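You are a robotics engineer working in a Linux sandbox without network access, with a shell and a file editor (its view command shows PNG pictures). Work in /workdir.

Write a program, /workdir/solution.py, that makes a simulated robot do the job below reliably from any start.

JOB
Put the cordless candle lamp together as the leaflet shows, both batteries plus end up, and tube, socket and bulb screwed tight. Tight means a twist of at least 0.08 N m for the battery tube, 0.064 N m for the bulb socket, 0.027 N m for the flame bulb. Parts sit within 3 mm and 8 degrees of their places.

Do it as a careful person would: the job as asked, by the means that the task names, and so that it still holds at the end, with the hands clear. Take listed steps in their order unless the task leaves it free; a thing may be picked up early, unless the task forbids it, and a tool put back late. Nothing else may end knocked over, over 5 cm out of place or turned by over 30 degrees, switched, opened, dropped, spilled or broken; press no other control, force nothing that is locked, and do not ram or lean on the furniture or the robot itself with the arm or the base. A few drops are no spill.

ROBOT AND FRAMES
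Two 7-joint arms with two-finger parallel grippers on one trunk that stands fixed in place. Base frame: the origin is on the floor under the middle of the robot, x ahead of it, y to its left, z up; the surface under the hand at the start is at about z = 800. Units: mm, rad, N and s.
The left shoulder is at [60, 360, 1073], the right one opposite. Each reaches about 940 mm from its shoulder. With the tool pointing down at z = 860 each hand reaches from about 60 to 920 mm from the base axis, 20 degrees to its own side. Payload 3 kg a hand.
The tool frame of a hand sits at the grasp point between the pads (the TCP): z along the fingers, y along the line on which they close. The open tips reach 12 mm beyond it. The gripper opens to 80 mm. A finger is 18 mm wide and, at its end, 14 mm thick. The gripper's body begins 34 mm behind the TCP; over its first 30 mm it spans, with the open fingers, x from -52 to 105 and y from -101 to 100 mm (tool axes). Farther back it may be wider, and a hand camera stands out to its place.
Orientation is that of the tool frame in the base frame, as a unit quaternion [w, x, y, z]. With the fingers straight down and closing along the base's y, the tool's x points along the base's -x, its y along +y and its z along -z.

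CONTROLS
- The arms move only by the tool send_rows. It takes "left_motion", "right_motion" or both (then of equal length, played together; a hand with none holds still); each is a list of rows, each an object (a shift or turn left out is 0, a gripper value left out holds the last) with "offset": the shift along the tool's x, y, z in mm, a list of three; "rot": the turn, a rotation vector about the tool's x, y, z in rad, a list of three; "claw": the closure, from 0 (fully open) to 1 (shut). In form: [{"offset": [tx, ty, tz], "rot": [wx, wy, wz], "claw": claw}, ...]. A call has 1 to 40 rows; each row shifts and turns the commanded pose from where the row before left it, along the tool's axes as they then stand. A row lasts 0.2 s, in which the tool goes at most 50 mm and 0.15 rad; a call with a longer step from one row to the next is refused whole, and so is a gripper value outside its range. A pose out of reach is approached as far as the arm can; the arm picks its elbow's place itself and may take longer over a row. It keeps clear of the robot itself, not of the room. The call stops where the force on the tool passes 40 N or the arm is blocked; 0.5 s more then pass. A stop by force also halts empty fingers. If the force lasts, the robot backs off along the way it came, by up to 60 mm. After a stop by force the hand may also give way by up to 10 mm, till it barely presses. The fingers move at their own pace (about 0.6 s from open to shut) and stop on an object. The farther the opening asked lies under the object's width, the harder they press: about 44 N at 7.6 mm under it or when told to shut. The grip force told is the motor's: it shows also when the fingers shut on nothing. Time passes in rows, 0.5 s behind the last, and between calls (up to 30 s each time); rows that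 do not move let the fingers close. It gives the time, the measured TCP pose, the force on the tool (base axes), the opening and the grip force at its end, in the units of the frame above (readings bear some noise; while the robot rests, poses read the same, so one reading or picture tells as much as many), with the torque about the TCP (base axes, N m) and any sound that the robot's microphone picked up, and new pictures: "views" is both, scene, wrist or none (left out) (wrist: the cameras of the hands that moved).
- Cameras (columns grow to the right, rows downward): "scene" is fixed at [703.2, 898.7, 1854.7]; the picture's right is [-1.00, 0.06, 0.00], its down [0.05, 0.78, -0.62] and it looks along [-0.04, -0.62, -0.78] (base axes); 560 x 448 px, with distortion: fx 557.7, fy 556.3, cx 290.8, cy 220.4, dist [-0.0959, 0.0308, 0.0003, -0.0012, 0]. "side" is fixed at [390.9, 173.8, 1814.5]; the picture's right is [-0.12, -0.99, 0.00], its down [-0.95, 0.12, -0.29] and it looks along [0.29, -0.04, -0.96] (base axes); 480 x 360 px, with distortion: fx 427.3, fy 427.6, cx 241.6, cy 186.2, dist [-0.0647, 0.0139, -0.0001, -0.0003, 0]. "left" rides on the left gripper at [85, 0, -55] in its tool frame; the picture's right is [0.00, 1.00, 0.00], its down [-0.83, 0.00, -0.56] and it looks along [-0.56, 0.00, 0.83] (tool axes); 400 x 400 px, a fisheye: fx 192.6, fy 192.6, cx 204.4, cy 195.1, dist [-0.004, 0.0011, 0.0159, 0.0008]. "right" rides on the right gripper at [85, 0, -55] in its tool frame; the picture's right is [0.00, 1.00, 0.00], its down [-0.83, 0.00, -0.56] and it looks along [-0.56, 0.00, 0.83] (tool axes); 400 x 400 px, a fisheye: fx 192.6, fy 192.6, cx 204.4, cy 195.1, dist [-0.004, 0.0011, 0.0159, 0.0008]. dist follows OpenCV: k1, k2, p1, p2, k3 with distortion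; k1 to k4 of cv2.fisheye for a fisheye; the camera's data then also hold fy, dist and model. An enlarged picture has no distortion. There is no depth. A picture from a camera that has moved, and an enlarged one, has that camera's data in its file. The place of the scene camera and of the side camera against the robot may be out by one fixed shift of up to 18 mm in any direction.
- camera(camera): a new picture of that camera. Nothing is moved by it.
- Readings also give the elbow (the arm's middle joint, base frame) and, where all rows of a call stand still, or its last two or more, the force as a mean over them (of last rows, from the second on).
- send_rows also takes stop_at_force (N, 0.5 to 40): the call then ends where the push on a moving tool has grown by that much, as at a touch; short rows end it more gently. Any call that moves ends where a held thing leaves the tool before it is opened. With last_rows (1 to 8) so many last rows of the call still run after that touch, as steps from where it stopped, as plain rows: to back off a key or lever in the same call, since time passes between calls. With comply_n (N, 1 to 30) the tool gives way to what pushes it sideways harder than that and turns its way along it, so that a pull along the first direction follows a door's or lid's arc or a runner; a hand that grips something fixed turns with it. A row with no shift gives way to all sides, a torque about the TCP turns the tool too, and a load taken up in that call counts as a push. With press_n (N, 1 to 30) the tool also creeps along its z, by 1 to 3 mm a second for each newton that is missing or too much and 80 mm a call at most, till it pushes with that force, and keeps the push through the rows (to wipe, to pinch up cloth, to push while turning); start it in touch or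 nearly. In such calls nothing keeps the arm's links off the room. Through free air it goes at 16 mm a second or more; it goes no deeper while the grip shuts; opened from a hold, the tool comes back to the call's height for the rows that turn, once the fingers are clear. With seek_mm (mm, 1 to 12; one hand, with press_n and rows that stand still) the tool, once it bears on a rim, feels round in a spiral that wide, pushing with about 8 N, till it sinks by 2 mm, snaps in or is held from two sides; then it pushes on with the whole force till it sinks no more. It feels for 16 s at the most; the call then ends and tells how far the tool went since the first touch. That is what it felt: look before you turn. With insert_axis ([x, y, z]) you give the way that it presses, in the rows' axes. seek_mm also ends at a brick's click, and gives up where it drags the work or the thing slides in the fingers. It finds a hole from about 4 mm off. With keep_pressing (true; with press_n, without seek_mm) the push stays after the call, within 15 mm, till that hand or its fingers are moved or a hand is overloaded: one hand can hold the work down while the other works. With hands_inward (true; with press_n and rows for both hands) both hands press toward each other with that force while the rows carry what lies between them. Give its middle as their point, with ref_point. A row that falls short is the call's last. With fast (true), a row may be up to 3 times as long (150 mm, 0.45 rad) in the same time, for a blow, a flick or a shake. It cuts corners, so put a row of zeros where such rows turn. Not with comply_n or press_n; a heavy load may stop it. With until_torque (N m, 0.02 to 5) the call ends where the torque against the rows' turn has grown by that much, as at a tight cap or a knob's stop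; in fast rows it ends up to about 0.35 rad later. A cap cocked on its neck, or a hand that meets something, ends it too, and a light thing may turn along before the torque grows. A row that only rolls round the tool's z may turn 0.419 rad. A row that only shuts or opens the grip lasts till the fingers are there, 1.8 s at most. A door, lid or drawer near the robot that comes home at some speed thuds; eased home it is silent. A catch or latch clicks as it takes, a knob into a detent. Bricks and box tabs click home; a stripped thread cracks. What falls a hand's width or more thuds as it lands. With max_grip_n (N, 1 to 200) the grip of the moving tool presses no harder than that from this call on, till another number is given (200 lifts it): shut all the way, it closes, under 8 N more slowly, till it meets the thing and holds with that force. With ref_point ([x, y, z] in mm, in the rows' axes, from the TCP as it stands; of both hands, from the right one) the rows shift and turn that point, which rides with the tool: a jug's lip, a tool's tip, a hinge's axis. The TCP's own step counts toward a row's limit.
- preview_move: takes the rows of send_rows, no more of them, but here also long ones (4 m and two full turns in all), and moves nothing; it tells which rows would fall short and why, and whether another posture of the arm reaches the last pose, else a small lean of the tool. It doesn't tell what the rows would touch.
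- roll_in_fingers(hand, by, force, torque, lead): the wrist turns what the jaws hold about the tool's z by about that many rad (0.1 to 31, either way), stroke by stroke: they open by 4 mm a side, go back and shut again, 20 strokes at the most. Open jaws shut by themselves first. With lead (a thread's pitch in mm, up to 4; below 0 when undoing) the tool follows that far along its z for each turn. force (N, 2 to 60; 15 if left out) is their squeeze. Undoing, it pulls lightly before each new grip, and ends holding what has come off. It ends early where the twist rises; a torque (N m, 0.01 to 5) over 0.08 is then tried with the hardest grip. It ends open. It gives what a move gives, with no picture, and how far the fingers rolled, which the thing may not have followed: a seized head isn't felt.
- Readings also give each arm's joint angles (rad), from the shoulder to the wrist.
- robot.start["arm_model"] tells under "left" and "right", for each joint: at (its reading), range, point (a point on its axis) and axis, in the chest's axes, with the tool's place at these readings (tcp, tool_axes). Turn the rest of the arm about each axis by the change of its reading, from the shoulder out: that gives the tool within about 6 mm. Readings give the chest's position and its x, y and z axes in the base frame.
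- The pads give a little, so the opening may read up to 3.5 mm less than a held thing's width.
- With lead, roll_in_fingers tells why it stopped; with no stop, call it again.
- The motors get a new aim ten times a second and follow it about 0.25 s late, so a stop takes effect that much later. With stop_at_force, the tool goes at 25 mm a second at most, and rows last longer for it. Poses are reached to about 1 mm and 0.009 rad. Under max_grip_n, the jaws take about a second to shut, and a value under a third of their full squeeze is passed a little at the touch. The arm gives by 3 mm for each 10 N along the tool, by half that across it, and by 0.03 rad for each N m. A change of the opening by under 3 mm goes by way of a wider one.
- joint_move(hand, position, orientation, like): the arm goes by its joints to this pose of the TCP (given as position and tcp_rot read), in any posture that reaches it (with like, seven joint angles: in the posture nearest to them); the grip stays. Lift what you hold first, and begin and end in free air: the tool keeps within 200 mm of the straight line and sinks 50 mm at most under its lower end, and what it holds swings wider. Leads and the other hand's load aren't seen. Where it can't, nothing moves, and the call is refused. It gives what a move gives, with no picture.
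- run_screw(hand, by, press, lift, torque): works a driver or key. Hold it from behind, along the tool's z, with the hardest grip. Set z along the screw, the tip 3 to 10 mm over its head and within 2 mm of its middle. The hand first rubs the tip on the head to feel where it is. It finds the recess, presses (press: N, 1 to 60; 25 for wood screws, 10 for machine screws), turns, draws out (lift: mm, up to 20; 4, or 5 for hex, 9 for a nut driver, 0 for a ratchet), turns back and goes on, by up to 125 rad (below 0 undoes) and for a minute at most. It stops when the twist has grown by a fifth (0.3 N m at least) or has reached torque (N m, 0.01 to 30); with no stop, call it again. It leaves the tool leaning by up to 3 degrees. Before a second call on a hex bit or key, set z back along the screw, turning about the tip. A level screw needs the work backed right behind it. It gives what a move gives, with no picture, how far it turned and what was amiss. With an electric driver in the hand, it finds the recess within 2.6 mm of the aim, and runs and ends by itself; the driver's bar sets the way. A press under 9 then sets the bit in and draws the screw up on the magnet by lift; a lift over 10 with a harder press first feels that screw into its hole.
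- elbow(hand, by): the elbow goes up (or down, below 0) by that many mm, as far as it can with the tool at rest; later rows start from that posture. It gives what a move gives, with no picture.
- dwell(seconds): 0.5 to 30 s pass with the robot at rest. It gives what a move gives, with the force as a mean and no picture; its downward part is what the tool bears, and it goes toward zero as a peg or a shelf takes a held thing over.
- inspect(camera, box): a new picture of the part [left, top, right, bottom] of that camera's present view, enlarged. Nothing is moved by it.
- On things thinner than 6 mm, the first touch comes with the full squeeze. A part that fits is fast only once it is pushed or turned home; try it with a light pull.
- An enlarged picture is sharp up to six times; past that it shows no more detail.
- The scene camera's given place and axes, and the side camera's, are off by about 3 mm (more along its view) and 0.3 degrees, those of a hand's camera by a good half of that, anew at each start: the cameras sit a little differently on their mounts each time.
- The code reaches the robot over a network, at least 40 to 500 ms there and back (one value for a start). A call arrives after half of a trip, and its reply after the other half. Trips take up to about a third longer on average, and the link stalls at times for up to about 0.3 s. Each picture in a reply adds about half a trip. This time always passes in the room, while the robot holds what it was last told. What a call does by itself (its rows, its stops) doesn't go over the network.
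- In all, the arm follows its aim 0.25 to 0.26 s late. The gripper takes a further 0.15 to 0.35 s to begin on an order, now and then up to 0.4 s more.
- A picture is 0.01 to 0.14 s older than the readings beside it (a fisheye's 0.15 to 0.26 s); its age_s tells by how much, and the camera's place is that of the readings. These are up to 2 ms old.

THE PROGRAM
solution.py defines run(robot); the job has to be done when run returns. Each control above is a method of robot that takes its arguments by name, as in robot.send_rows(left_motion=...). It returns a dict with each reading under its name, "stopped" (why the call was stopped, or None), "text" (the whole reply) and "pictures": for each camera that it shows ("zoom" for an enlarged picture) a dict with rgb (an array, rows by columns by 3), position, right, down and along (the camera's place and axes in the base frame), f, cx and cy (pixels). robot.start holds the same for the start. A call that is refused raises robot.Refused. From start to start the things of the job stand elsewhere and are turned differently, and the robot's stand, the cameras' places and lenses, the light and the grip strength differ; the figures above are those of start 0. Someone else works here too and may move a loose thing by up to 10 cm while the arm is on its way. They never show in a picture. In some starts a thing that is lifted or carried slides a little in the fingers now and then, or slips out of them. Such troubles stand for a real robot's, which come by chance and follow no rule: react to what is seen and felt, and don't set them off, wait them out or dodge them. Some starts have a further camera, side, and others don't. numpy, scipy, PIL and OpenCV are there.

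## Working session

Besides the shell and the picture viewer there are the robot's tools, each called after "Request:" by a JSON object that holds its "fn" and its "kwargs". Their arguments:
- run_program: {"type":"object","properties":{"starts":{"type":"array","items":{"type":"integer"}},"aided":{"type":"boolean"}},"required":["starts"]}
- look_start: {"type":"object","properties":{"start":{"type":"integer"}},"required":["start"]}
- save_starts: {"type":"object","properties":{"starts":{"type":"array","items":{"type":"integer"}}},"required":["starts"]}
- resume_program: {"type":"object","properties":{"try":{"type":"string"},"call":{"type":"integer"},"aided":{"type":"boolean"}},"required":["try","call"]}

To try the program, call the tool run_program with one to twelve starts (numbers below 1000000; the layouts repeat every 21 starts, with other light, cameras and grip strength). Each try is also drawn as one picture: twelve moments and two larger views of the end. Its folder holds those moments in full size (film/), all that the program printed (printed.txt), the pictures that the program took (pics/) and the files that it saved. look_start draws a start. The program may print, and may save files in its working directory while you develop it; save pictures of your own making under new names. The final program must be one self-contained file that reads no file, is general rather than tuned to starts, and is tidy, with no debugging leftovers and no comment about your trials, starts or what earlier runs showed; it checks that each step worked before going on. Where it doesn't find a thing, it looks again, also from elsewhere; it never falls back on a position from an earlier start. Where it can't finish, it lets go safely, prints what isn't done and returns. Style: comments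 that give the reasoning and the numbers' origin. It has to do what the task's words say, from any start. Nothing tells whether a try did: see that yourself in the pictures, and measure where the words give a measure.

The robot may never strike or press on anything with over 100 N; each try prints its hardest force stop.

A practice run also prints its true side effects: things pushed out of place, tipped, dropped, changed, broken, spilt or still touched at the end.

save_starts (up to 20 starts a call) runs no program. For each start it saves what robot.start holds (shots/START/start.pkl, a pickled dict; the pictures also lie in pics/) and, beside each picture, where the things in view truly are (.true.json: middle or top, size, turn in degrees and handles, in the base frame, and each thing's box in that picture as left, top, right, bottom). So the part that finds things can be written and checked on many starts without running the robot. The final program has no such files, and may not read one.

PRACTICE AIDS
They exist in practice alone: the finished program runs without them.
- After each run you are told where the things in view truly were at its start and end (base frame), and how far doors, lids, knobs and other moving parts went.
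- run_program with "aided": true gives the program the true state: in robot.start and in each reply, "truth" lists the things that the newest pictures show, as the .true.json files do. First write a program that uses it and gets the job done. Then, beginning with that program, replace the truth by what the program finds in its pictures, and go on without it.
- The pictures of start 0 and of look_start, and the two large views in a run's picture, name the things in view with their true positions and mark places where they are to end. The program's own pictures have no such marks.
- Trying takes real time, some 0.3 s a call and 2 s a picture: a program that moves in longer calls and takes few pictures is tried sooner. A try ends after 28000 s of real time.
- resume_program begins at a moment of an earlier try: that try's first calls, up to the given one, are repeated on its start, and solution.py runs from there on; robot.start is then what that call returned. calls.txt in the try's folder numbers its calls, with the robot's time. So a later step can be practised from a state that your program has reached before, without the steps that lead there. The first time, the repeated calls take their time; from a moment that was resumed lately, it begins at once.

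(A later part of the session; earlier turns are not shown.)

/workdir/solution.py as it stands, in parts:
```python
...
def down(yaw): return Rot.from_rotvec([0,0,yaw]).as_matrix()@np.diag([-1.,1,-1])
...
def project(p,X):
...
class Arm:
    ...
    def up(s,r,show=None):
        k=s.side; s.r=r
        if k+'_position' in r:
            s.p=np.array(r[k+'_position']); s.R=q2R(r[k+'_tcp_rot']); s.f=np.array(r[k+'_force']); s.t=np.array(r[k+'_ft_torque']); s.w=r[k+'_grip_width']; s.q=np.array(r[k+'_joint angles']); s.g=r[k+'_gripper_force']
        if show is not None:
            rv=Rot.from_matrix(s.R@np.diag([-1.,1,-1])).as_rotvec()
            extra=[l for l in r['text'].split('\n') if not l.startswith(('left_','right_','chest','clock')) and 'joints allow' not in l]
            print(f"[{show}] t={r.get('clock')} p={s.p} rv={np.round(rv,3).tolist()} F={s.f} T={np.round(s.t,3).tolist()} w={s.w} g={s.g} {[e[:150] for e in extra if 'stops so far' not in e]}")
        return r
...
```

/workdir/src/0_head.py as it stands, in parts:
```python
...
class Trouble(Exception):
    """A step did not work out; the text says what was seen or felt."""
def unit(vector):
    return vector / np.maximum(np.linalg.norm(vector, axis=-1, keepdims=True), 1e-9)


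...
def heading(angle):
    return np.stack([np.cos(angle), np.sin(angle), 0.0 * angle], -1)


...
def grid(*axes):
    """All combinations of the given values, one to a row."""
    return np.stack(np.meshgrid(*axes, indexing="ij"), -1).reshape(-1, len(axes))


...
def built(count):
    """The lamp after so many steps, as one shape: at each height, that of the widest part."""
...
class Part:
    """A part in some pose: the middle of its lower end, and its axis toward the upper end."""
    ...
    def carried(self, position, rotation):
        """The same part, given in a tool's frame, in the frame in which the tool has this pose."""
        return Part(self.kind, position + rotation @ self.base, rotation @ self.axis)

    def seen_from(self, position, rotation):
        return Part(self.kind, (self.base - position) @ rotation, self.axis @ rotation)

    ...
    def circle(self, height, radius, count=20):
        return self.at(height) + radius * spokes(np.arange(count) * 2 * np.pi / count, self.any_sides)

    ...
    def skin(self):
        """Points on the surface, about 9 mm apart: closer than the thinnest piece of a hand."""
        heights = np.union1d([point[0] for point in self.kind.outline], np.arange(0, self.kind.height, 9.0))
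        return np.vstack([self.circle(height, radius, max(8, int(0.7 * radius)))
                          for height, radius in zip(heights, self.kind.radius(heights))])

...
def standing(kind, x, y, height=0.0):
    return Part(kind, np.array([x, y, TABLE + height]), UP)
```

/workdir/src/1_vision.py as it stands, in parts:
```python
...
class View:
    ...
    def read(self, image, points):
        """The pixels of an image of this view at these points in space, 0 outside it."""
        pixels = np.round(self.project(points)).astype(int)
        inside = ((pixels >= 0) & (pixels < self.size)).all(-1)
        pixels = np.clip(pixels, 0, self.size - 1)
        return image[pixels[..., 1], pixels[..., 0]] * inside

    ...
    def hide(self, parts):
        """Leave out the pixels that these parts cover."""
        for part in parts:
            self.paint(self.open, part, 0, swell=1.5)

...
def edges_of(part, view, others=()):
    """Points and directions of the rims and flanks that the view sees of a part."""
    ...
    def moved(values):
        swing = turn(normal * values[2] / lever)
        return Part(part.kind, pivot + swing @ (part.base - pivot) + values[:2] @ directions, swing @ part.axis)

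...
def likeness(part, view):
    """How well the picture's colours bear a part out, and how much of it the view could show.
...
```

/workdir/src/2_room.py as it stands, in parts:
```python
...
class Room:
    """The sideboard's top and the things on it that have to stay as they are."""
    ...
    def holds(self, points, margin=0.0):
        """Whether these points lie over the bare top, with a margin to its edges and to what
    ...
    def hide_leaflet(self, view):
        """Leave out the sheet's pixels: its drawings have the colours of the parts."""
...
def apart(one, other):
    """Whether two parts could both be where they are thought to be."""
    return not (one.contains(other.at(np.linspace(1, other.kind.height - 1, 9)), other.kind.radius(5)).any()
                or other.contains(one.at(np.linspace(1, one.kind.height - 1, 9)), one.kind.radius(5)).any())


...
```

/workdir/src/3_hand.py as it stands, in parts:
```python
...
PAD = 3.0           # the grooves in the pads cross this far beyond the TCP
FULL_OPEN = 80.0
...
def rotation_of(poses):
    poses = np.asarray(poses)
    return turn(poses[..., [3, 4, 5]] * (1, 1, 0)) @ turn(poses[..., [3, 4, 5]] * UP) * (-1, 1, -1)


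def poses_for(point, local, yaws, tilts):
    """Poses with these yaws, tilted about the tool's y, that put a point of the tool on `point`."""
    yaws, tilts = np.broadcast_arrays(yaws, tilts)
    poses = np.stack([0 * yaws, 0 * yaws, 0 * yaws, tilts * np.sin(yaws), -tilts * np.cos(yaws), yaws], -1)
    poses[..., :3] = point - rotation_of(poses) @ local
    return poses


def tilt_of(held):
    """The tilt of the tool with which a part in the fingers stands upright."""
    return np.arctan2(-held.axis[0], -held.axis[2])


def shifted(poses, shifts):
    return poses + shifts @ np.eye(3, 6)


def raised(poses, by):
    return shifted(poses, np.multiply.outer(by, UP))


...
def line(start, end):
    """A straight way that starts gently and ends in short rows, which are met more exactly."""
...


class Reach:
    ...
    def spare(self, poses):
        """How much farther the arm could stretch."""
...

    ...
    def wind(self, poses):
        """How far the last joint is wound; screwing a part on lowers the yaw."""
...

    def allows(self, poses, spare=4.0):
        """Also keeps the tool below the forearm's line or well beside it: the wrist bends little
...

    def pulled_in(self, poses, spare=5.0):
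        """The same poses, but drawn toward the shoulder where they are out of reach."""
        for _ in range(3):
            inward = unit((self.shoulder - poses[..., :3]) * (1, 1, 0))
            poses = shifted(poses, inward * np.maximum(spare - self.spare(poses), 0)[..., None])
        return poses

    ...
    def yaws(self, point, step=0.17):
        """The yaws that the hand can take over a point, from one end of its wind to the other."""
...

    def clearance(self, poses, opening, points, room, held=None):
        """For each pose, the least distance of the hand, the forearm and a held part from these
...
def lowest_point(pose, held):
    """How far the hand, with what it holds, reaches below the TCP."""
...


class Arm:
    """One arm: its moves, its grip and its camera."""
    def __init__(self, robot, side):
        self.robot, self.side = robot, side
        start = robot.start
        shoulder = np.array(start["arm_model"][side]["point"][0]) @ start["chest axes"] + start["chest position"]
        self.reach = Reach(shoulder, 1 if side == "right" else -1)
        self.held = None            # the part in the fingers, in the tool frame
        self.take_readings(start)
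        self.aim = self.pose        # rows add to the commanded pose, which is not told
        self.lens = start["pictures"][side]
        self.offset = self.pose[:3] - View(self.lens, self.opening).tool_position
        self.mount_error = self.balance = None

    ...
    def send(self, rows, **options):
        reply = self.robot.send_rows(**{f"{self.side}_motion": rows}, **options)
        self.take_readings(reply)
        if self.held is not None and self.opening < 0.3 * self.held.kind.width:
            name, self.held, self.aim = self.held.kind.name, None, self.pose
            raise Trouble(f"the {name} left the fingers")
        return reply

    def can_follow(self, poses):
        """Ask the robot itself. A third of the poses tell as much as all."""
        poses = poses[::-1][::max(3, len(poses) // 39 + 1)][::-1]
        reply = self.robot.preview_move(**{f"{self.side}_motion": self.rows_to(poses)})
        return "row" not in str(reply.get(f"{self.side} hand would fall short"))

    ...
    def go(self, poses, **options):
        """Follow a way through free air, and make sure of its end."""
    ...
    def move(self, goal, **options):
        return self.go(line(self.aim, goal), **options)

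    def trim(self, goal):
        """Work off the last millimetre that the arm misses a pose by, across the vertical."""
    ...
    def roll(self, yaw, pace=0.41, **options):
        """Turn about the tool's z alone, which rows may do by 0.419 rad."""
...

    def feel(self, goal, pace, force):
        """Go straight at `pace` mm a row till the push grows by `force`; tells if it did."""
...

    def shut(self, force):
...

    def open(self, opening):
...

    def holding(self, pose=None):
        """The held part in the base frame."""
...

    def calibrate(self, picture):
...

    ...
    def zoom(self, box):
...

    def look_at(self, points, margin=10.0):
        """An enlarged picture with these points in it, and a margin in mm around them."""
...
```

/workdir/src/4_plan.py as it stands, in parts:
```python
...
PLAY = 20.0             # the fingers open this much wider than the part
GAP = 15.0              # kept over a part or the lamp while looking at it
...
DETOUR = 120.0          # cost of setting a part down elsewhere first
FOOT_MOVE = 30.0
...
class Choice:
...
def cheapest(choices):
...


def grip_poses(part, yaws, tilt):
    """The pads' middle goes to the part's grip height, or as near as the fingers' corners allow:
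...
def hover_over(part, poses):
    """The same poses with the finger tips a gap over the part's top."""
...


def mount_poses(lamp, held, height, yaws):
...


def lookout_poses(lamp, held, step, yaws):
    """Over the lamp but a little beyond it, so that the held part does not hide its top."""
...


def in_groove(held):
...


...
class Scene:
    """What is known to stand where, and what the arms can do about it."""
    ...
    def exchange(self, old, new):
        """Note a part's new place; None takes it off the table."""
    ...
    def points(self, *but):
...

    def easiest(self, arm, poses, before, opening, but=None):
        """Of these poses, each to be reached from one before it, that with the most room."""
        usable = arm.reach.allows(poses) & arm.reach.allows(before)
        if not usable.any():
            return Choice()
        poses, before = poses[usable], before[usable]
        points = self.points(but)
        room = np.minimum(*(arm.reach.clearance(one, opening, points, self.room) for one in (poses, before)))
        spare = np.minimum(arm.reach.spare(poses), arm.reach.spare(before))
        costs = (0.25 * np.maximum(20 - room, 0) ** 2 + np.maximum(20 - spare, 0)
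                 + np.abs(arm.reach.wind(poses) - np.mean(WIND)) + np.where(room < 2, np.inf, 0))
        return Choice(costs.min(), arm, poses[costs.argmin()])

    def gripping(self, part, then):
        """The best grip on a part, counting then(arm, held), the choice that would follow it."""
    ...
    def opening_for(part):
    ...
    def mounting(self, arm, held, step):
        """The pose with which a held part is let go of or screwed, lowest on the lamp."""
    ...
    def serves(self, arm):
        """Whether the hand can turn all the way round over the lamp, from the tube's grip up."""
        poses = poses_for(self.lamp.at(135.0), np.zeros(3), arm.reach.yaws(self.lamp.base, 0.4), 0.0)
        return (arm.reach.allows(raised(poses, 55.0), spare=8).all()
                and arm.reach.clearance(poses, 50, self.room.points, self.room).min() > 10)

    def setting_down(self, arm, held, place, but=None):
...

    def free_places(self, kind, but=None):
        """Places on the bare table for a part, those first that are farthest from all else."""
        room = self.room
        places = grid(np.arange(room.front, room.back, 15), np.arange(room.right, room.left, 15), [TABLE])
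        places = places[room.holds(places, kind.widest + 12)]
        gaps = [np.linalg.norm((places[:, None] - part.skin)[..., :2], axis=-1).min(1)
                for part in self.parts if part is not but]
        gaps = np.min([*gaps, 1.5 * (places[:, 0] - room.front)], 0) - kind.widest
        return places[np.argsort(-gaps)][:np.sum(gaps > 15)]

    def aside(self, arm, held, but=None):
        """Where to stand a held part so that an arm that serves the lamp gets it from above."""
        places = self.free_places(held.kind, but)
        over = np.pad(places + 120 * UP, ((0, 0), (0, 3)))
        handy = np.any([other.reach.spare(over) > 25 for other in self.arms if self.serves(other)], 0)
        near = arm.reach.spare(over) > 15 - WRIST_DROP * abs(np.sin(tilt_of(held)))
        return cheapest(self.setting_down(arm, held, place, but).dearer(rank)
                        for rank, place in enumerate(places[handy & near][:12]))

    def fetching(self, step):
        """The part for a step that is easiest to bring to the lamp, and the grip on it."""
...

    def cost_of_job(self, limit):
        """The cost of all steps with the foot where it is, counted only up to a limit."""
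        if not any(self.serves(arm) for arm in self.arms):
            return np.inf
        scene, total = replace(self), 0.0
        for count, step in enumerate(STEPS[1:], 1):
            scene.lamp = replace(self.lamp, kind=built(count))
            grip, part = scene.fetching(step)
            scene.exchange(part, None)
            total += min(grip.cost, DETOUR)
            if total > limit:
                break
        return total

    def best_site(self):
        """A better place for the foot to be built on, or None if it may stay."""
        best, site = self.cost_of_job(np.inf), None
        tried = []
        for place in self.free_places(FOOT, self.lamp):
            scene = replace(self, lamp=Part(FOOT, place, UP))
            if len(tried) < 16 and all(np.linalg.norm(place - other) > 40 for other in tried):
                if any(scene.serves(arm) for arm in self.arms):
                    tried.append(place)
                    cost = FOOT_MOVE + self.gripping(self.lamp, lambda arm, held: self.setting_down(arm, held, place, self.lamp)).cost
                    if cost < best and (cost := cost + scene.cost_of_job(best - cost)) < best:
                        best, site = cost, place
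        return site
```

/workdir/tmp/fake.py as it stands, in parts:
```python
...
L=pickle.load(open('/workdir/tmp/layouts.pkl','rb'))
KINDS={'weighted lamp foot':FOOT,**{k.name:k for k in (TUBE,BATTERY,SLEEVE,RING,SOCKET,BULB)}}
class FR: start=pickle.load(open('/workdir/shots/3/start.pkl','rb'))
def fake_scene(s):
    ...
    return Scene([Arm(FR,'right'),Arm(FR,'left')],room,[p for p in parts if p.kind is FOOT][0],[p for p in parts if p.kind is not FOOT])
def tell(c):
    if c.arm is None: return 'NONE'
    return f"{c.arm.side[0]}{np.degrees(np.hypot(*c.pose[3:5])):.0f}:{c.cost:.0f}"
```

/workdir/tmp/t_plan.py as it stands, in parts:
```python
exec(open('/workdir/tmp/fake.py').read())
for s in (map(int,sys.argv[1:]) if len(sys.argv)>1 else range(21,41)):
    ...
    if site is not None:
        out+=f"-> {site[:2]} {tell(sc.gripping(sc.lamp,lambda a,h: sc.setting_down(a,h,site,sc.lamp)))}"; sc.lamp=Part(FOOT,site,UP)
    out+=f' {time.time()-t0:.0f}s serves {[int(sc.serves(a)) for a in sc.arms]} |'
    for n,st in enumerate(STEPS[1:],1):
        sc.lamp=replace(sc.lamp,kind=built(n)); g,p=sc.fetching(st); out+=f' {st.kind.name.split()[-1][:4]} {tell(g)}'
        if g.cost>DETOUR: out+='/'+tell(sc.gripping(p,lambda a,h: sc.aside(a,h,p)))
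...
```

```bash
cd /workdir && python - <<'EOF'
import pickle
s=pickle.load(open('shots/3/start.pkl','rb')); print(s['arm_model']['right']['range'], s['arm_model']['left']['range'][-1])
p=open('src/4_plan.py').read()
a=p.index('    def free_places('); b=p.index('    def aside(')
p=p[:a]+'''    def free_places(self, kind, near, but=None):
        """Places on the bare table for a part, the best first: up to 80 mm from the other parts
        and from the front edge counts, and so does being near a point."""
        room = self.room
        places = grid(np.arange(room.front, room.back, 15), np.arange(room.right, room.left, 15), [TABLE])
        places = places[room.holds(places, kind.widest + 12)]
        gaps = [np.linalg.norm((places[:, None] - part.skin)[..., :2], axis=-1).min(1)
                for part in self.parts if part is not but]
        gaps = np.min([*gaps, places[:, 0] - room.front], 0) - kind.widest
        order = np.argsort(np.linalg.norm(places - near, axis=1) / 8 - np.minimum(gaps, 80))
        return places[order][gaps[order] > 12]

'''+p[b:]
p=p.replace("places = self.free_places(held.kind, but)","places = self.free_places(held.kind, self.lamp.base, but)")
a=p.index('    def cost_of_job(')
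p=p[:a]+'''    def cost_of_job(self, limit):
        """The cost of all steps with the foot where it is, counted only up to a limit."""
        scene, total = replace(self), max(self.room.front + 90 - self.lamp.base[0], 0) / 3
        for count, step in enumerate(STEPS[1:], 1):
            scene.lamp = replace(self.lamp, kind=built(count))
            grip, part = scene.fetching(step)
            if part is not None and grip.cost > DETOUR:
                grip = cheapest([grip, scene.gripping(part, lambda arm, held: Choice(DETOUR)), Choice(4 * DETOUR)])
            total += grip.cost if part else 0.0
            scene.exchange(part, None)
            if total > limit:
                break
        return total

    def best_site(self):
        """A better place for the foot to be built on, or None if it may stay."""
        best = self.cost_of_job(np.inf) if any(self.serves(arm) for arm in self.arms) else np.inf
        site, tried = None, []
        for place in self.free_places(FOOT, np.mean([part.base for part in self.parts], 0), self.lamp):
            if best < FOOT_MOVE or len(tried) == 14:
                break
            scene = replace(self, lamp=Part(FOOT, place, UP))
            if all(np.linalg.norm(place - other) > 40 for other in tried) and any(map(scene.serves, self.arms)):
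                tried.append(place)
                cost = self.moving_foot(place).cost + FOOT_MOVE
                cost += scene.cost_of_job(best - cost) if cost < best else 0.0
                if cost < best:
                    best, site = cost, place
        return site

    def moving_foot(self, place):
        return self.gripping(self.lamp, lambda arm, held: self.setting_down(arm, held, place, self.lamp))
'''
p=p.replace('''        poses = poses_for(self.lamp.at(135.0), np.zeros(3), arm.reach.yaws(self.lamp.base, 0.4), 0.0)
        return (arm.reach.allows(raised(poses, 55.0), spare=8).all()''','''        poses = poses_for(self.lamp.at(135.0), np.zeros(3), arm.reach.yaws(self.lamp.base, 0.4), 0.0)
        return (arm.reach.allows(raised(poses, 80.0), spare=8).all()''')
open('src/4_plan.py','w').write(p)
f=open('tmp/fake.py').read()
f=f[:f.index('def tell')]+'''def tell(c,sc=None,p=None):
    if c.arm is None: return 'NONE'
    R=rotation_of(c.pose); t=-np.degrees(np.arcsin(R[2,0]))
    x=''
    if sc is not None and c.cost>20: x=f"(c{c.arm.reach.clearance(c.pose,p.kind.width+PLAY,sc.points(p),sc.room)[0]:.0f},s{c.arm.reach.spare(c.pose):.0f},w{c.arm.reach.wind(c.pose):.1f})"
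    return f"{c.arm.side[0]}{t:.0f}:{c.cost:.0f}"+x
'''
open('tmp/fake.py','w').write(f)
t=open('tmp/t_plan.py').read().replace("{tell(g)}","{tell(g,sc,p)}").replace("sc.gripping(sc.lamp,lambda a,h: sc.setting_down(a,h,site,sc.lamp))","sc.moving_foot(site)")
open('tmp/t_plan.py','w').write(t)
EOF
(timeout 570 python tmp/t_plan.py 21 22 23 24 25 26 27 28 29 30 > tmp/p1.txt &  timeout 570 python tmp/t_plan.py 31 32 33 34 35 36 37 38 39 40 > tmp/p2.txt; wait); cat tmp/p1.txt tmp/p2.txt
```

```text
[[-2.86234, 2.86234], [-1.72788, 1.72788], [-2.86234, 2.86234], [0.10472, 3.03687], [-2.86234, 2.86234], [-0.57596, 3.12414], [-3.64774, 2.07694]] [-3.64774, 2.07694]
0 foot [712.   8.]  4s serves [1, 1] | tube r-30:58(c22,s22,w3.1) batt r0:0 batt r0:1 slee l0:0 ring l0:1 sock r0:0 bulb r0:0
1 foot [ 852. -233.] -> [607. -53.] r10:16 14s serves [1, 1] | tube r-10:36(c37,s24,w2.0) batt r0:1 batt l0:1 slee r50:157(c3,s16,w-0.1)/r50:157 ring l0:0 sock l0:21(c11,s120,w-0.7) bulb r0:8
2 foot [726.  51.]  1s serves [1, 1] | tube l0:0 batt r0:4 batt r0:4 slee r0:2 ring l0:0 sock l0:0 bulb l0:0
3 foot [ 861. -317.] -> [ 822. -373.] r-10:11 6s serves [1, 0] | tube r0:0 batt r0:0 batt r-50:98(c8,s7,w2.2) slee r0:1 ring r0:1 sock r0:15 bulb r0:1
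4 foot [607.  -9.]  11s serves [1, 1] | tube r0:17 batt l0:0 batt r0:9 slee r0:0 ring r0:1 sock l0:1 bulb r0:17
5 foot [694. -80.]  1s serves [1, 1] | tube r0:0 batt r0:0 batt r0:0 slee r0:0 ring r0:0 sock l0:2 bulb r0:0
6 foot [735. -35.] -> [712. -23.] r0:0 12s serves [1, 1] | tube r0:0 batt l0:0 batt r0:0 slee r20:45(c13,s30,w-0.3) ring l0:0 sock l0:0 bulb r0:3
7 foot [810. -84.] -> [ 722. -118.] r-10:12 14s serves [1, 0] | tube r-10:40(c53,s20,w3.1) batt r0:0 batt r0:1 slee r-30:40(c16,s17,w3.1) ring r0:0 sock l-10:38(c24,s31,w-0.0) bulb r0:0
8 foot [666. 190.] -> [ 657. -108.] l0:1 19s serves [1, 1] | tube r0:0 batt r0:0 batt r0:0 slee r0:1 ring r0:0 sock l0:22(c12,s15,w-0.4) bulb r-30:57(c19,s32,w2.7)
9 foot [ 833. -352.] -> [ 772. -363.] r0:1 8s serves [1, 0] | tube r0:0 batt r0:0 batt r0:0 slee r0:0 ring r0:1 sock r0:0 bulb r0:1
10 foot [713.  31.]  1s serves [1, 1] | tube l0:0 batt l0:0 batt r0:14 slee r0:1 ring l0:0 sock l0:0 bulb r0:1
11 foot [696. -88.]  7s serves [1, 1] | tube r50:131(c9,s51,w1.7)/r50:108 batt r0:0 batt r0:4 slee r0:0 ring r0:0 sock r0:0 bulb r0:0
12 foot [ 835. -158.] -> [622. 117.] r10:27 11s serves [1, 1] | tube r0:0 batt r0:2 batt r10:16 slee r0:0 ring l0:0 sock l0:0 bulb r0:0
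13 foot [645. 251.] -> [637. 132.] l0:1 31s serves [1, 1] | tube r10:47(c33,s16,w-0.0) batt l0:0 batt r0:1 slee r0:1 ring l0:0 sock l-20:73(c9,s44,w0.9) bulb l0:6
14 foot [632. -51.] -> [622. -13.] r0:0 39s serves [1, 1] | tube r0:0 batt r0:0 batt r-50:116(c6,s54,w-1.0) slee r10:25(c22,s12,w-0.0) ring r0:1 sock l0:6 bulb r0:0
15 foot [625. -90.]  1s serves [1, 1] | tube r0:0 batt r0:9 batt r0:15 slee r0:0 ring r0:0 sock r0:1 bulb r0:0
16 foot [608. 233.] -> [622. 132.] l0:1 15s serves [1, 1] | tube r0:0 batt l0:0 batt r0:7 slee r0:0 ring l0:0 sock r0:1 bulb l0:0
17 foot [747. -35.] -> [667.  22.] r0:0 14s serves [1, 1] | tube l0:0 batt r0:1 batt r30:78(c12,s6,w-0.0) slee l0:0 ring r0:0 sock l0:1 bulb r0:0
18 foot [ 617. -105.]  21s serves [1, 1] | tube r0:0 batt r0:0 batt r0:0 slee l0:1 ring r20:83(c6,s14,w0.5) sock l0:1 bulb l0:38(c8,s18,w-0.9)
19 foot [ 835. -227.] -> [ 772. -248.] r0:2 16s serves [1, 0] | tube r0:0 batt r0:13 batt r30:51(c16,s77,w1.3) slee r0:0 ring r10:28(c13,s90,w1.2) sock r0:1 bulb r0:1
```

```bash
cd /workdir && cat > src/5_job.py <<'EOF'

# ---------------------------------------------------------------------------------------------
# The job
# ---------------------------------------------------------------------------------------------

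# From these places, 60 mm over the leaflet's top edge, the hand cameras see all that the arms
# reach; the two boxes are the halves of the wide picture that look past the fingers.
LOOKOUTS = {"right": ((730, -330), (710, -90)), "left": ((710, 110), (700, 350))}
LOOKOUT_HEIGHT = 1130.0
LOOKOUT_BOXES = ([55, 45, 235, 225], [175, 45, 355, 225])
SPOTTED = 0.35          # least likeness of a part that counts as seen; other things stay under 0.2
GRIP = 30.0
TOUCH = 4.0             # eight times the noise of the force readings
ATTEMPTS = 7


class Job:
    def __init__(self, robot):
        self.robot = robot
        self.arms = [Arm(robot, side) for side in LOOKOUTS]
        self.scene = None
        self.done = 1           # steps of the leaflet; the first is the foot itself

    # Getting about

    def above(self, arm, pose, extra=0.0):
        """The pose raised till the hand is 20 mm over the tallest part, wherever that may stand."""
        tallest = max(kind.height for kind in (built(self.done), *(step.kind for step in STEPS[self.done:])))
        return raised(pose, max(TABLE + tallest + 20 + extra + lowest_point(pose, arm.held) - pose[2], 0))

    def park(self, arm):
        """Out of the other arm's way and short of the sideboard."""
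        goal = np.array([450, -480 * arm.reach.sign, LOOKOUT_HEIGHT, 0, 0, 0])
        if np.linalg.norm((arm.pose - goal)[:3]) > 10:
            self.cross(arm, goal)

    def travel(self, arm, goal, **options):
        for other in self.arms:
            if other is not arm:
                self.park(other)
        return self.cross(arm, goal, **options)

    def cross(self, arm, goal, **options):
        """Up, across and down. Where the straight way across is barred, try it higher, and by way
        of an upright hand nearer the robot."""
        for extra, inward in itertools.product((0, 50, 100, 170), (None, 0, 120)):
            corners = [self.above(arm, pose, extra) for pose in (arm.aim, goal)]
            if inward is not None:
                corners.insert(1, shifted(np.mean(corners, 0) * (1, 1, 1, 0, 0, 1), -inward * heading(0.0)))
            legs = [arm.reach.pulled_in(line(*ends)) for ends in itertools.pairwise([arm.aim, *corners, goal])]
            across = np.vstack(legs[1:-1])
            if self.scene is None or self.scene.passable(arm, across):
                poses = np.vstack(legs)
                if arm.can_follow(poses):
                    return arm.go(poses, **options)
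        raise Trouble(f"the {arm.side} arm has no free way to {goal[:3].round()}")

    # Looking

    def survey(self, attempt=0):
        """Find the furniture and all parts that are still to be used. Later attempts look from
        other places."""
        views = []
        shift = 50 * heading(2.4 * attempt) * (attempt > 0) - 30 * heading(0.0) * (attempt > 0)
        for arm in self.arms:
            for x, y in LOOKOUTS[arm.side]:
                goal = shifted(np.array([x, y, LOOKOUT_HEIGHT, 0, -0.06, 0]), shift)
                reply = self.travel(arm, arm.reach.pulled_in(goal, 10), opening=FULL_OPEN, views="wrist")
                if arm.balance is None:
                    arm.calibrate(reply["pictures"][arm.side])
                views += [arm.zoom(box) for box in LOOKOUT_BOXES]
        room = Room(views) if self.scene is None else self.scene.room
        for view in views:
            room.hide_leaflet(view)
        found = []
        # Large parts first: their brass and grey would otherwise pass for small ones.
        kinds = [built(self.done), *(step.kind for step in STEPS[self.done:])]
        for kind in sorted(kinds, key=lambda kind: -kind.height * kind.widest):
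            score, part = spot(kind, views, room, found)
            if score > SPOTTED:
                found.append(part)
            elif not found:
                raise Trouble("the foot is not to be seen")
        self.scene = Scene(self.arms, room, found[0], found[1:])

    def refresh(self, arm, view):
        """Check the parts near the hand, and look for any that someone has moved."""
        scene, gone = self.scene, []
        scene.room.hide_leaflet(view)
        view.hide([arm.holding()] if arm.held else [])
        for part in sorted(scene.parts, key=lambda part: np.linalg.norm(part.base - view.eye)):
            score, shown = likeness(part, view)
            if shown > 0.5 and score < SPOTTED and np.linalg.norm((part.base - arm.pose[:3])[:2]) < 200:
                gone.append(part)
            else:
                view.hide([part])
        for part in gone:
            score, found = spot(part.kind, [view], scene.room, [other for other in scene.parts if other not in gone])
            if score > SPOTTED:
                scene.exchange(part, found)

    def pinpoint(self, arm, part, view=None, above=0.0, others=()):
        """A standing part's exact place, from an enlarged picture."""
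        view = view or arm.look_at(part.skin)
        others = [*others, *(other for other in self.scene.parts if apart(other, part))]
        found, strength = fit_place(view, part, 8, others, above)
        if strength < 0.3 or likeness(found, view)[0] < 0.2:
            raise Trouble(f"the {part.kind.name} is not where it was")
        return found

    def measure_held(self, arm, view):
        """See how the part lies in the fingers now: it may have slid, or turned into the grooves."""
        held, tool = arm.held, (view.tool_position, view.tool_rotation)
        pad = PAD * UP
        grooved = Part(held.kind, pad + (pad - held.base) @ held.axis * UP, -UP).carried(*tool)
        grooved, groove_strength = fit_slide(view, grooved, 8)
        pivot, normal = tool[0] + tool[1] @ pad, tool[1][:, 1]
        free, strength = fit_swing(view, held.carried(*tool), pivot, normal, (8, 3, 0.2))
        if max(strength, groove_strength) < 0.3:
            raise Trouble(f"the {held.kind.name} is not to be made out in the fingers")
        arm.held = (grooved if groove_strength > strength - 0.05 else free).seen_from(*tool)

    # Handling

    def grip(self, arm, part, pose):
        """Grip a part whose place is roughly known, from over it."""
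        arm.move(hover_over(part, pose), opening=Scene.opening_for(part))
        found = self.pinpoint(arm, part)
        pose = shifted(pose, found.base - part.base)
        ready = raised(hover_over(found, pose), 4 - GAP)
        arm.move(ready)
        arm.trim(ready)
        if arm.feel(pose, 5, TOUCH) and arm.pose[2] > pose[2] + 2:
            arm.move(ready)
            raise Trouble(f"the fingers met something on the way down to the {part.kind.name}")
        self.close_on(arm, found)

    def close_on(self, arm, part):
        arm.shut(GRIP)
        if not -4 < arm.opening - part.kind.width < 2:
            opening = arm.opening
            arm.open(Scene.opening_for(part))
            raise Trouble(f"the fingers shut to {opening:.0f} mm on the {part.kind.name}")
        held = part.seen_from(arm.pose[:3], rotation_of(arm.pose))
        # The fingers bring it to their middle plane.
        arm.held = Part(part.kind, held.base * (1, 0, 1), unit(held.axis * (1, 0, 1)))

    def pick_up(self, plan):
        """Pick up the part that plan() chooses, as it chooses. What is seen from over the part may
        change the plan."""
        for _ in range(4):
            choice, part = plan()
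            if choice.cost == np.inf:
                raise Trouble("there is no way to grip the part")
            arm = choice.arm
            goal = arm.reach.pulled_in(self.above(arm, hover_over(part, choice.pose)))
            reply = self.travel(arm, goal, opening=Scene.opening_for(part), views="wrist")
            before = self.scene.parts
            self.refresh(arm, arm.view(reply["pictures"][arm.side]))
            if self.scene.parts == before:
                self.grip(arm, part, choice.pose)
                if part is not self.scene.lamp:
                    self.scene.exchange(part, None)
                return arm
        raise Trouble(f"the {part.kind.name} does not keep its place")

    def set_down(self, arm, choice):
        """Stand the held part on the table, as the choice has it. Returns it as it then stands."""
        if choice.cost == np.inf:
            raise Trouble(f"there is no place to set the {arm.held.kind.name} down")
        place = arm.holding(choice.pose).base
        self.travel(arm, raised(choice.pose, 30.0))
        self.measure_held(arm, arm.look_at(arm.holding().skin))
        pose = poses_for(place, arm.held.base, choice.pose[5], tilt_of(arm.held))
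        arm.move(raised(pose, 5.0))
        if not arm.feel(raised(pose, -4.0), 1.0, TOUCH):
            raise Trouble(f"the {arm.held.kind.name} did not meet the table")
        part = standing(arm.held.kind, *arm.holding().base[:2])
        arm.open(Scene.opening_for(part))
        arm.move(hover_over(part, arm.aim))
        return self.pinpoint(arm, part)

    def place_foot(self):
        """Move the foot, if that lets the arms get at the lamp and the parts better."""
        site = self.scene.best_site()
        if site is not None:
            arm = self.pick_up(lambda: (self.scene.moving_foot(site), self.scene.lamp))
            self.scene.lamp = self.set_down(arm, self.scene.setting_down(arm, arm.held, site, self.scene.lamp))

    def fetch(self, step):
        """Pick up the step's part in a way in which it can go onto the lamp."""
        for _ in range(3):
            scene = self.scene
            direct, part = scene.fetching(step)
            if part is None:
                raise Trouble(f"no {step.kind.name} is to be seen")
            detour = scene.gripping(part, lambda arm, held: scene.aside(arm, held, part)) if direct.cost > DETOUR else Choice()
            if direct.cost <= detour.cost + DETOUR:
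                return self.pick_up(lambda: scene.fetching(step))
            arm = self.pick_up(lambda: (detour, part))
            scene.loose.append(self.set_down(arm, scene.aside(arm, arm.held)))
        raise Trouble(f"the {step.kind.name} cannot be brought to the lamp")

    def aim_at_lamp(self, arm, step):
        """Bring the held part over the lamp and see both in one picture. Returns the hand's yaw."""
        scene = self.scene
        for _ in range(4):
            choice = scene.mounting(arm, arm.held, step)
            if choice.cost == np.inf:
                raise Trouble(f"the {step.kind.name} cannot be set on the lamp as it is held")
            lamp, tilt, yaw = scene.lamp, tilt_of(arm.held), choice.pose[5]
            self.travel(arm, lookout_poses(lamp, arm.held, step, yaw))
            top = lamp.kind.height - 45
            view = arm.look_at(np.vstack([arm.holding().skin, lamp.skin[lamp.skin[:, 2] > TABLE + top]]))
            self.measure_held(arm, view)
            if abs(tilt_of(arm.held) - tilt) < 0.07:
                view.hide([arm.holding()])
                scene.lamp = self.pinpoint(arm, lamp, view, top)
                return yaw
        raise Trouble(f"the {step.kind.name} keeps moving in the fingers")

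    def insert(self, arm, step):
        """Lower the held part onto the lamp till it bears, or as far as the hand can go."""
        yaw = self.aim_at_lamp(arm, step)
        lamp, held = self.scene.lamp, arm.held

        def at(height):
            return mount_poses(lamp, held, height, yaw)

        def height():
            return arm.holding().base[2] - TABLE

        arm.move(at(step.meets + 8))
        arm.move(at(step.meets + 3))
        arm.trim(at(step.meets + 3))
        lowest = self.scene.lowest(arm, held, step)
        if arm.feel(at(step.enters - 2), 1.5, TOUCH) and height() > step.enters:
            arm.send([{}] * 2, press_n=6, seek_mm=3.5, insert_axis=(-held.axis).tolist())
            arm.aim = arm.pose
            if height() > step.enters:
                arm.move(raised(arm.pose, GAP))
                raise Trouble(f"the {step.kind.name} does not go on")
        elif not step.tight or height() < step.enters - 1.5:
            arm.feel(raised(arm.aim, lowest - (lowest == step.seat) * 3 - height()), 4, TOUCH)
        self.scene.lamp = standing(lamp.kind, *arm.holding().base[:2])

    def screw(self, arm, step):
        """Screw the part that stands on the lamp tight, stroke by stroke."""
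        scene, kind = self.scene, step.kind
        if not (in_groove(arm.held) and scene.serves(arm)):
            part = standing(kind, *scene.lamp.base[:2], arm.holding().base[2] - TABLE)
            arm.open(Scene.opening_for(part))
            arm.move(hover_over(part, arm.aim))
            arm = next(other for other in (arm, *self.arms) if scene.serves(other))
            pose = grip_poses(part, arm.reach.yaws(part.base).max(), 0.0)
            self.travel(arm, hover_over(part, pose), opening=Scene.opening_for(part))
            self.grip(arm, part, pose)
        yaws = arm.reach.yaws(scene.lamp.base)
        press = 10.0 if step.tight > 0.05 else 6.0
        turned = 0.0
        for _ in range(8):
            before = arm.pose[5]
            stopped = arm.roll(yaws.min(), press_n=press, until_torque=step.tight + 0.08)["stopped"] if before > yaws.min() + 0.2 else None
            turned += before - arm.pose[5]
            twist = self.twist(arm, press) if stopped else 0.0
            scene.lamp = standing(scene.lamp.kind, *arm.pose[:2])
            part = standing(kind, *arm.pose[:2], max(arm.holding().base[2] - TABLE, step.seat))
            arm.open(Scene.opening_for(part))
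            if twist > step.tight + 0.04:
                return arm
            arm.roll(yaws.max())
            pose = grip_poses(part, yaws.max(), 0.0)
            arm.move(pose)
            arm.trim(pose)
            self.close_on(arm, part)
        raise Trouble(f"the {kind.name} does not get tight")

    @staticmethod
    def twist(arm, press):
        """The torque that the part bears when it is turned on slowly."""
        torques = []
        for _ in range(3):
            arm.roll(arm.aim[5] - 0.04, press_n=press)
            torques.append(arm.torque[2])
        return np.mean(torques)

    def confirm(self, arm, step):
        """See from over the lamp that the step's part sits at its height."""
        scene = self.scene
        lamp = replace(scene.lamp, kind=built(self.done + 1))
        arm.move(arm.reach.pulled_in(hover_over(lamp, arm.aim)))
        part = standing(step.kind, *lamp.base[:2], step.seat)
        view = arm.look_at(np.vstack([part.skin, lamp.skin]))
        lamp = self.pinpoint(arm, lamp, view)
        part = standing(step.kind, *lamp.base[:2], step.seat)
        seen, strength = fit_slide(view, part, 10, [replace(lamp, kind=built(self.done))])
        scene.lamp = lamp

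    def add(self, step):
        arm = next((arm for arm in self.arms if arm.held), None) or self.fetch(step)
        self.insert(arm, step)
        if step.tight:
            arm = self.screw(arm, step)
        else:
            arm.open(Scene.opening_for(arm.held))
        self.confirm(arm, step)
        self.done += 1

    def work(self):
        self.survey()
        self.place_foot()
        for step in STEPS[1:]:
            for attempt in range(ATTEMPTS):
                try:
                    self.add(step)
                    break
                except Trouble as trouble:
                    print(f"{step.kind.name}: {trouble}")
                    if attempt == 2:
                        raise
                    if not any(arm.held for arm in self.arms):
                        self.survey(attempt)


def run(robot):
    job = Job(robot)
    try:
        job.work()
        print("The lamp is together.")
    except Trouble as trouble:
        print(f"Not done: {trouble}")
    for arm in job.arms:
        job.park(arm)
EOF
python - <<'EOF'
p=open('/workdir/src/4_plan.py').read()
p=p.replace('''    def easiest(self''','''    def passable(self, arm, poses):
        """Whether an arm can follow these poses, well clear of everything."""
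        points = self.points(self.lamp if arm.held and arm.held.kind is FOOT else None)
        return (arm.reach.allows(poses, spare=0).all()
                and arm.reach.clearance(poses, FULL_OPEN, points, self.room, arm.held).min() > 8)

    def easiest(self''')
open('/workdir/src/4_plan.py','w').write(p)
k=open('/workdir/src/3_hand.py').read()
k=k.replace("def pulled_in(self, poses, spare=5.0)","def pulled_in(self, poses, spare=4.0)")
open('/workdir/src/3_hand.py','w').write(k)
EOF
cat > dev/show.py <<'EOF'

PAL={0:(0,0,0),BLUE:(110,60,30),CYAN:(255,220,0),GREY:(190,190,190),BRASS:(0,200,220),WOOD:(90,110,170),AMBER:(0,120,255),GREEN:(0,190,0),RED:(0,0,255)}
def class_image(v):
    lut=np.zeros((256,3),np.uint8)
    for k,c in PAL.items(): lut[k]=c
    im=lut[v.colours]; im[v.open==0]//=3; return im
def overlay(v,parts=(),scale=1,text=''):
    im=v.picture['rgb'][:,:,::-1].copy(); im[v.open==0]=im[v.open==0]*0.75
    if scale!=1: im=cv2.resize(im,None,fx=scale,fy=scale,interpolation=cv2.INTER_CUBIC)
    for k,part in enumerate(parts):
        if part is None: continue
        pts,_=edges_of(part,v)
        for u in (v.project(pts)+.5)*scale-.5:
            cv2.circle(im,tuple(np.round(np.clip(u,-999,2999)*16).astype(int).tolist()),10,[(0,255,0),(255,0,255),(0,255,255)][k%3],-1,cv2.LINE_AA,4)
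    cv2.putText(im,text,(3,14),0,0.45,(255,255,255),1,cv2.LINE_AA)
    return im
EOF
cat > dev/debug.py <<'EOF'

# ---- development only ----
import pickle, time, traceback, os
np.set_printoptions(precision=1, suppress=True, linewidth=220)
LOG = open('log.txt', 'w'); S = dict(calls=0, clock=0, truth=None, n=0, views=0)
def log(*a): print(f"{S['calls']:3d} {S['clock']:5.0f}", *a, file=LOG, flush=True)
TRUE_NAME = {'foot': 'weighted lamp foot', 'lamp': 'weighted lamp foot'}
class Spy:
    def __init__(s, robot): s.r = robot; s.start = robot.start; s.Refused = robot.Refused
    def __getattr__(s, name):
        def call(**kw):
            S['calls'] += 1
            try: r = getattr(s.r, name)(**kw)
            except s.r.Refused as e: log('REFUSED', name, e); raise
            S['clock'] = r.get('clock', S['clock'])
            if r.get('truth'): S['truth'] = r['truth']
            if name == 'send_rows':
                k = 'left' if 'left_motion' in kw else 'right'
                extra = [l[:170] for l in r['text'].split('\n') if not l.startswith(('left_', 'right_', 'chest', 'clock', 'truth')) and 'joints allow' not in l and 'stops so far' not in l and l.strip()]
                log(f"  . {k[0]} n={len(kw[k+'_motion'])}", {a: b for a, b in kw.items() if 'motion' not in a and a != 'insert_axis'} or '', np.array(r[k+'_position']), 'F', np.array(r[k+'_force']), f"Tz {r[k+'_ft_torque'][2]:.2f} w {r[k+'_grip_width']} j7 {r[k+'_joint angles'][6]:.2f}", extra or '')
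            elif name == 'preview_move' and 'row' in r['text']: log('  . preview', r['text'][:200])
            return r
        return call
def error(part):
    T = [t for t in S['truth'] or [] if t['name'] == TRUE_NAME.get(part.kind.name, part.kind.name)]
    if not T: return ''
    mid = part.at(20.0) if part.kind.name == 'lamp' else part.middle
    t = min(T, key=lambda t: np.linalg.norm(mid - t['centre']))
    return f"err {mid - t['centre']} tilt {np.degrees(np.arccos(min(part.axis[2], 1))):.0f}/{t['tilt']}"
def keep(view):
    if not hasattr(view, 'id'):
        S['views'] += 1; view.id = S['views']
        state = {k: v for k, v in view.__dict__.items() if k not in ('rgb', 'slopes', 'colours')}
        pickle.dump(dict(view=state, truth=S['truth'], balance=S.get('balance', {}).get(id(view))), open(f'v{view.id:03d}.pkl', 'wb'))
    return view.id
_view = Arm.view
def view(self, picture):
    v = _view(self, picture); v.balance = self.balance; keep(v); return v
Arm.view = view
def spy_fit(f):
    def g(view, part, *a, **k):
        found, strength = f(view, part, *a, **k); S['n'] += 1
        local = found.seen_from(view.tool_position, view.tool_rotation)
        like = likeness(found, view)
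        log(f"#{S['n']} v{keep(view)} {f.__name__} {part.kind.name} moved {found.base - part.base} s={strength:.2f} like={like[0]:.2f}/{like[1]:.2f}", error(found), f"local {local.base} {np.degrees(tilt_of(local)):.1f}")
        cv2.imwrite(f"f{S['n']:03d}.jpg", overlay(view, [found], 1, f"{S['n']} {f.__name__} {strength:.2f}"), [1, 93])
        pickle.dump(dict(f=f.__name__, view=view.id, open=np.packbits(view.open), part=flat(part), found=flat(found), args=[[flat(p) for p in x] if isinstance(x, list) else x for x in a]), open(f"f{S['n']:03d}.pkl", 'wb'))
        return found, strength
    return g
def flat(p): return (p.kind.name if p.kind.name != 'lamp' else [built(n) is p.kind for n in range(1, 9)].index(True) + 1, p.base, p.axis) if p else None
def unflat(t): return t and Part(built(t[0]) if isinstance(t[0], int) else {s.kind.name: s.kind for s in STEPS}[t[0]], t[1], t[2])
fit_place, fit_slide, fit_swing = spy_fit(fit_place), spy_fit(fit_slide), spy_fit(fit_swing)
_spot = spot
def spot(kind, views, *a, **k):
    score, part = _spot(kind, views, *a, **k)
    log(f'spot {kind.name} in v{views[0].id}+{len(views)-1} {score:.2f}', *((part.base, part.axis, error(part)) if part else ())); return score, part
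def trace(name):
    f = getattr(Job, name)
    def g(self, *a, **k):
        log('>', name, *[x.side if isinstance(x, Arm) else x.kind.name if isinstance(x, (Step, Part)) else np.round(x, 2).tolist() if isinstance(x, np.ndarray) else '' for x in a])
        if name == 'add':
            sc = self.scene
            pickle.dump(dict(done=self.done, room=sc.room.__dict__, lamp=flat(sc.lamp), loose=[flat(p) for p in sc.loose], arms=[{k: flat(v) if k == 'held' else v for k, v in x.__dict__.items() if k not in ('robot', 'reach')} | dict(shoulder=x.reach.shoulder) for x in self.arms]), open(f"state_{S['calls']}.pkl", 'wb'))
        try: return f(self, *a, **k)
        except Trouble as e: log('! trouble in', name, e); raise
    setattr(Job, name, g)
for name in ('survey', 'grip', 'set_down', 'place_foot', 'fetch', 'insert', 'screw', 'confirm', 'add'): trace(name)
_run = run
def run(robot):
    t0 = time.time()
    try: _run(Spy(robot))
    except Exception: log(traceback.format_exc()); print(traceback.format_exc()[-900:])
    log('END'); print(f"robot time {S['clock']:.0f} s, calls {S['calls']}, real {time.time() - t0:.0f} s")
EOF
cat > mk.sh <<'EOF'
#!/bin/sh
cd /workdir
if [ "$1" = final ]; then cat src/[0-9]*.py > solution.py; else cat src/[0-9]*.py dev/show.py dev/debug.py > solution.py; fi
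python -m py_compile solution.py && python -m pyflakes solution.py 2>/dev/null | head; rm -rf __pycache__
EOF
chmod +x mk.sh; ./mk.sh; python --version; df -h /workdir | tail -1
```

```text
Python 3.13.15
/dev/vda        252G  1.7G   80G   2% /
```

Request:
{"fn": "run_program", "kwargs": {"starts": [2,5,10,0], "aided": true}}

```text
start 2: the program ran to its end; ended at 111 s after 62 calls; force stops 0; side effects: none; picture: runs/016_start2/film.png
truly, at the start (base frame, mm): weighted lamp foot middle [726.0, 51.0, 820.0], turned -175.0 degrees; battery middle [662.0, -234.0, 825.0], turned -30.0 degrees; battery middle [820.0, -227.0, 825.0], turned -5.0 degrees; candle sleeve middle [767.0, -52.0, 848.0], turned -21.0 degrees; holly ring middle [723.0, 359.0, 808.0], turned 109.0 degrees; battery tube middle [636.0, 73.0, 860.0], turned -145.0 degrees; bulb socket middle [647.0, 175.0, 811.0], turned 56.0 degrees; flame bulb middle [684.0, -64.0, 829.0], turned 52.0 degrees; drilled parts block middle [730.0, -200.0, 810.0], turned -90.0 degrees
truly, at the end (base frame, mm): weighted lamp foot middle [726.0, 51.0, 820.0], turned -175.0 degrees; battery middle [662.0, -234.0, 825.0], turned -30.0 degrees; battery middle [820.0, -227.0, 825.0], turned -5.0 degrees; candle sleeve middle [767.0, -52.0, 848.0], turned -21.0 degrees; holly ring middle [723.0, 359.0, 808.0], turned 109.0 degrees; battery tube middle [636.0, 73.0, 860.0], turned -145.0 degrees; bulb socket middle [647.0, 175.0, 811.0], turned 56.0 degrees; flame bulb middle [684.0, -64.0, 829.0], turned 52.0 degrees
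battery tube: no battery tube is to be seen
battery tube: no battery tube is to be seen
battery tube: no battery tube is to be seen
Not done: no battery tube is to be seen
robot time 111 s, calls 62, real 144 s

start 5: the program ran to its end; ended at 96 s after 62 calls; force stops 0; side effects: none; picture: runs/016_start5/film.png
truly, at the start (base frame, mm): weighted lamp foot middle [694.0, -80.0, 820.0], turned 140.0 degrees; battery middle [606.0, -380.0, 825.0], turned 35.0 degrees; battery middle [757.0, -235.0, 825.0], turned 28.0 degrees; candle sleeve middle [598.0, -8.0, 848.0], turned -86.0 degrees; holly ring middle [582.0, -133.0, 808.0], turned -93.0 degrees; battery tube middle [578.0, 98.0, 860.0], turned -167.0 degrees; bulb socket middle [641.0, 187.0, 811.0], turned 104.0 degrees; flame bulb middle [596.0, -207.0, 829.0], turned 53.0 degrees; leaflet middle [787.0, 229.0, 933.0], turned -88.0 degrees; drilled parts block middle [680.0, -300.0, 810.0], turned -90.0 degrees; top wrapping sideboard drawer middle [674.0, 250.0, 630.0], slid to 0.0 (shut 0.0, open 308.0)
truly, at the end (base frame, mm): weighted lamp foot middle [694.0, -80.0, 820.0], turned 140.0 degrees; battery middle [606.0, -380.0, 825.0], turned 35.0 degrees; battery middle [757.0, -235.0, 825.0], turned 28.0 degrees; candle sleeve middle [598.0, -8.0, 848.0], turned -86.0 degrees; holly ring middle [582.0, -133.0, 808.0], turned -93.0 degrees; battery tube middle [578.0, 98.0, 860.0], turned -167.0 degrees; bulb socket middle [641.0, 187.0, 811.0], turned 104.0 degrees; flame bulb middle [596.0, -207.0, 829.0], turned 53.0 degrees; tissue box middle [729.0, 601.0, 836.0], turned -72.0 degrees; drilled parts block middle [680.0, -300.0, 810.0], turned -90.0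 degrees
truly, parts that move: top wrapping sideboard drawer slides from 0 (shut) to 308 (open) mm: 0 at the start, 0 to 0 on the way, 0 at the end
battery tube: no battery tube is to be seen
battery tube: no battery tube is to be seen
battery tube: no battery tube is to be seen
Not done: no battery tube is to be seen
robot time 96 s, calls 62, real 132 s

start 10: the program ran to its end; ended at 97 s after 62 calls; force stops 0; side effects: none; picture: runs/016_start10/film.png
truly, at the start (base frame, mm): weighted lamp foot middle [713.0, 31.0, 820.0], turned -15.0 degrees; battery middle [631.0, 101.0, 825.0], turned -78.0 degrees; battery middle [857.0, -289.0, 825.0], turned 78.0 degrees; candle sleeve middle [767.0, -93.0, 848.0], turned -59.0 degrees; holly ring middle [650.0, 294.0, 808.0], turned -20.0 degrees; battery tube middle [611.0, -65.0, 860.0], turned 76.0 degrees; bulb socket middle [601.0, 211.0, 811.0], turned 114.0 degrees; flame bulb middle [758.0, -199.0, 829.0], turned -30.0 degrees; drilled parts block middle [680.0, -200.0, 810.0], turned -90.0 degrees; leaflet middle [830.0, 329.0, 933.0], turned -92.0 degrees
truly, at the end (base frame, mm): weighted lamp foot middle [713.0, 31.0, 820.0], turned -15.0 degrees; battery middle [631.0, 101.0, 825.0], turned -78.0 degrees; battery middle [857.0, -289.0, 825.0], turned 78.0 degrees; candle sleeve middle [767.0, -93.0, 848.0], turned -59.0 degrees; holly ring middle [650.0, 294.0, 808.0], turned -20.0 degrees; battery tube middle [611.0, -65.0, 860.0], turned 76.0 degrees; bulb socket middle [601.0, 211.0, 811.0], turned 114.0 degrees; flame bulb middle [758.0, -199.0, 829.0], turned -30.0 degrees
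battery tube: no battery tube is to be seen
battery tube: no battery tube is to be seen
battery tube: no battery tube is to be seen
Not done: no battery tube is to be seen
robot time 96 s, calls 62, real 139 s

start 0: the program ran to its end; ended at 160 s after 80 calls; force stops 0; side effects: none; picture: runs/016_start0/film.png
truly, at the start (base frame, mm): weighted lamp foot middle [712.0, 7.0, 820.0], turned -61.0 degrees; battery middle [801.0, -183.0, 825.0], turned -78.0 degrees; battery middle [627.0, 112.0, 825.0], turned 124.0 degrees; candle sleeve middle [652.0, -123.0, 848.0], turned -138.0 degrees; holly ring middle [731.0, 353.0, 808.0], turned 167.0 degrees; battery tube middle [871.0, -24.0, 860.0], turned 111.0 degrees; bulb socket middle [633.0, 164.0, 811.0], turned 15.0 degrees; flame bulb middle [844.0, -326.0, 829.0], turned 154.0 degrees; drilled parts block middle [730.0, -250.0, 810.0], turned -90.0 degrees; leaflet middle [889.0, 270.0, 933.0], turned -90.0 degrees
truly, at the end (base frame, mm): weighted lamp foot middle [712.0, 7.0, 820.0], turned -61.0 degrees; battery middle [801.0, -183.0, 825.0], turned -78.0 degrees; battery middle [627.0, 112.0, 825.0], turned 124.0 degrees; candle sleeve middle [652.0, -123.0, 848.0], turned -138.0 degrees; holly ring middle [731.0, 353.0, 808.0], turned 167.0 degrees; battery tube middle [792.0, -83.0, 860.0], turned 29.0 degrees; bulb socket middle [633.0, 164.0, 811.0], turned 15.0 degrees; flame bulb middle [844.0, -326.0, 829.0], turned 154.0 degrees
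battery tube: no battery tube is to be seen
battery tube: no battery tube is to be seen
battery tube: no battery tube is to be seen
Not done: no battery tube is to be seen
robot time 160 s, calls 80, real 212 s
```

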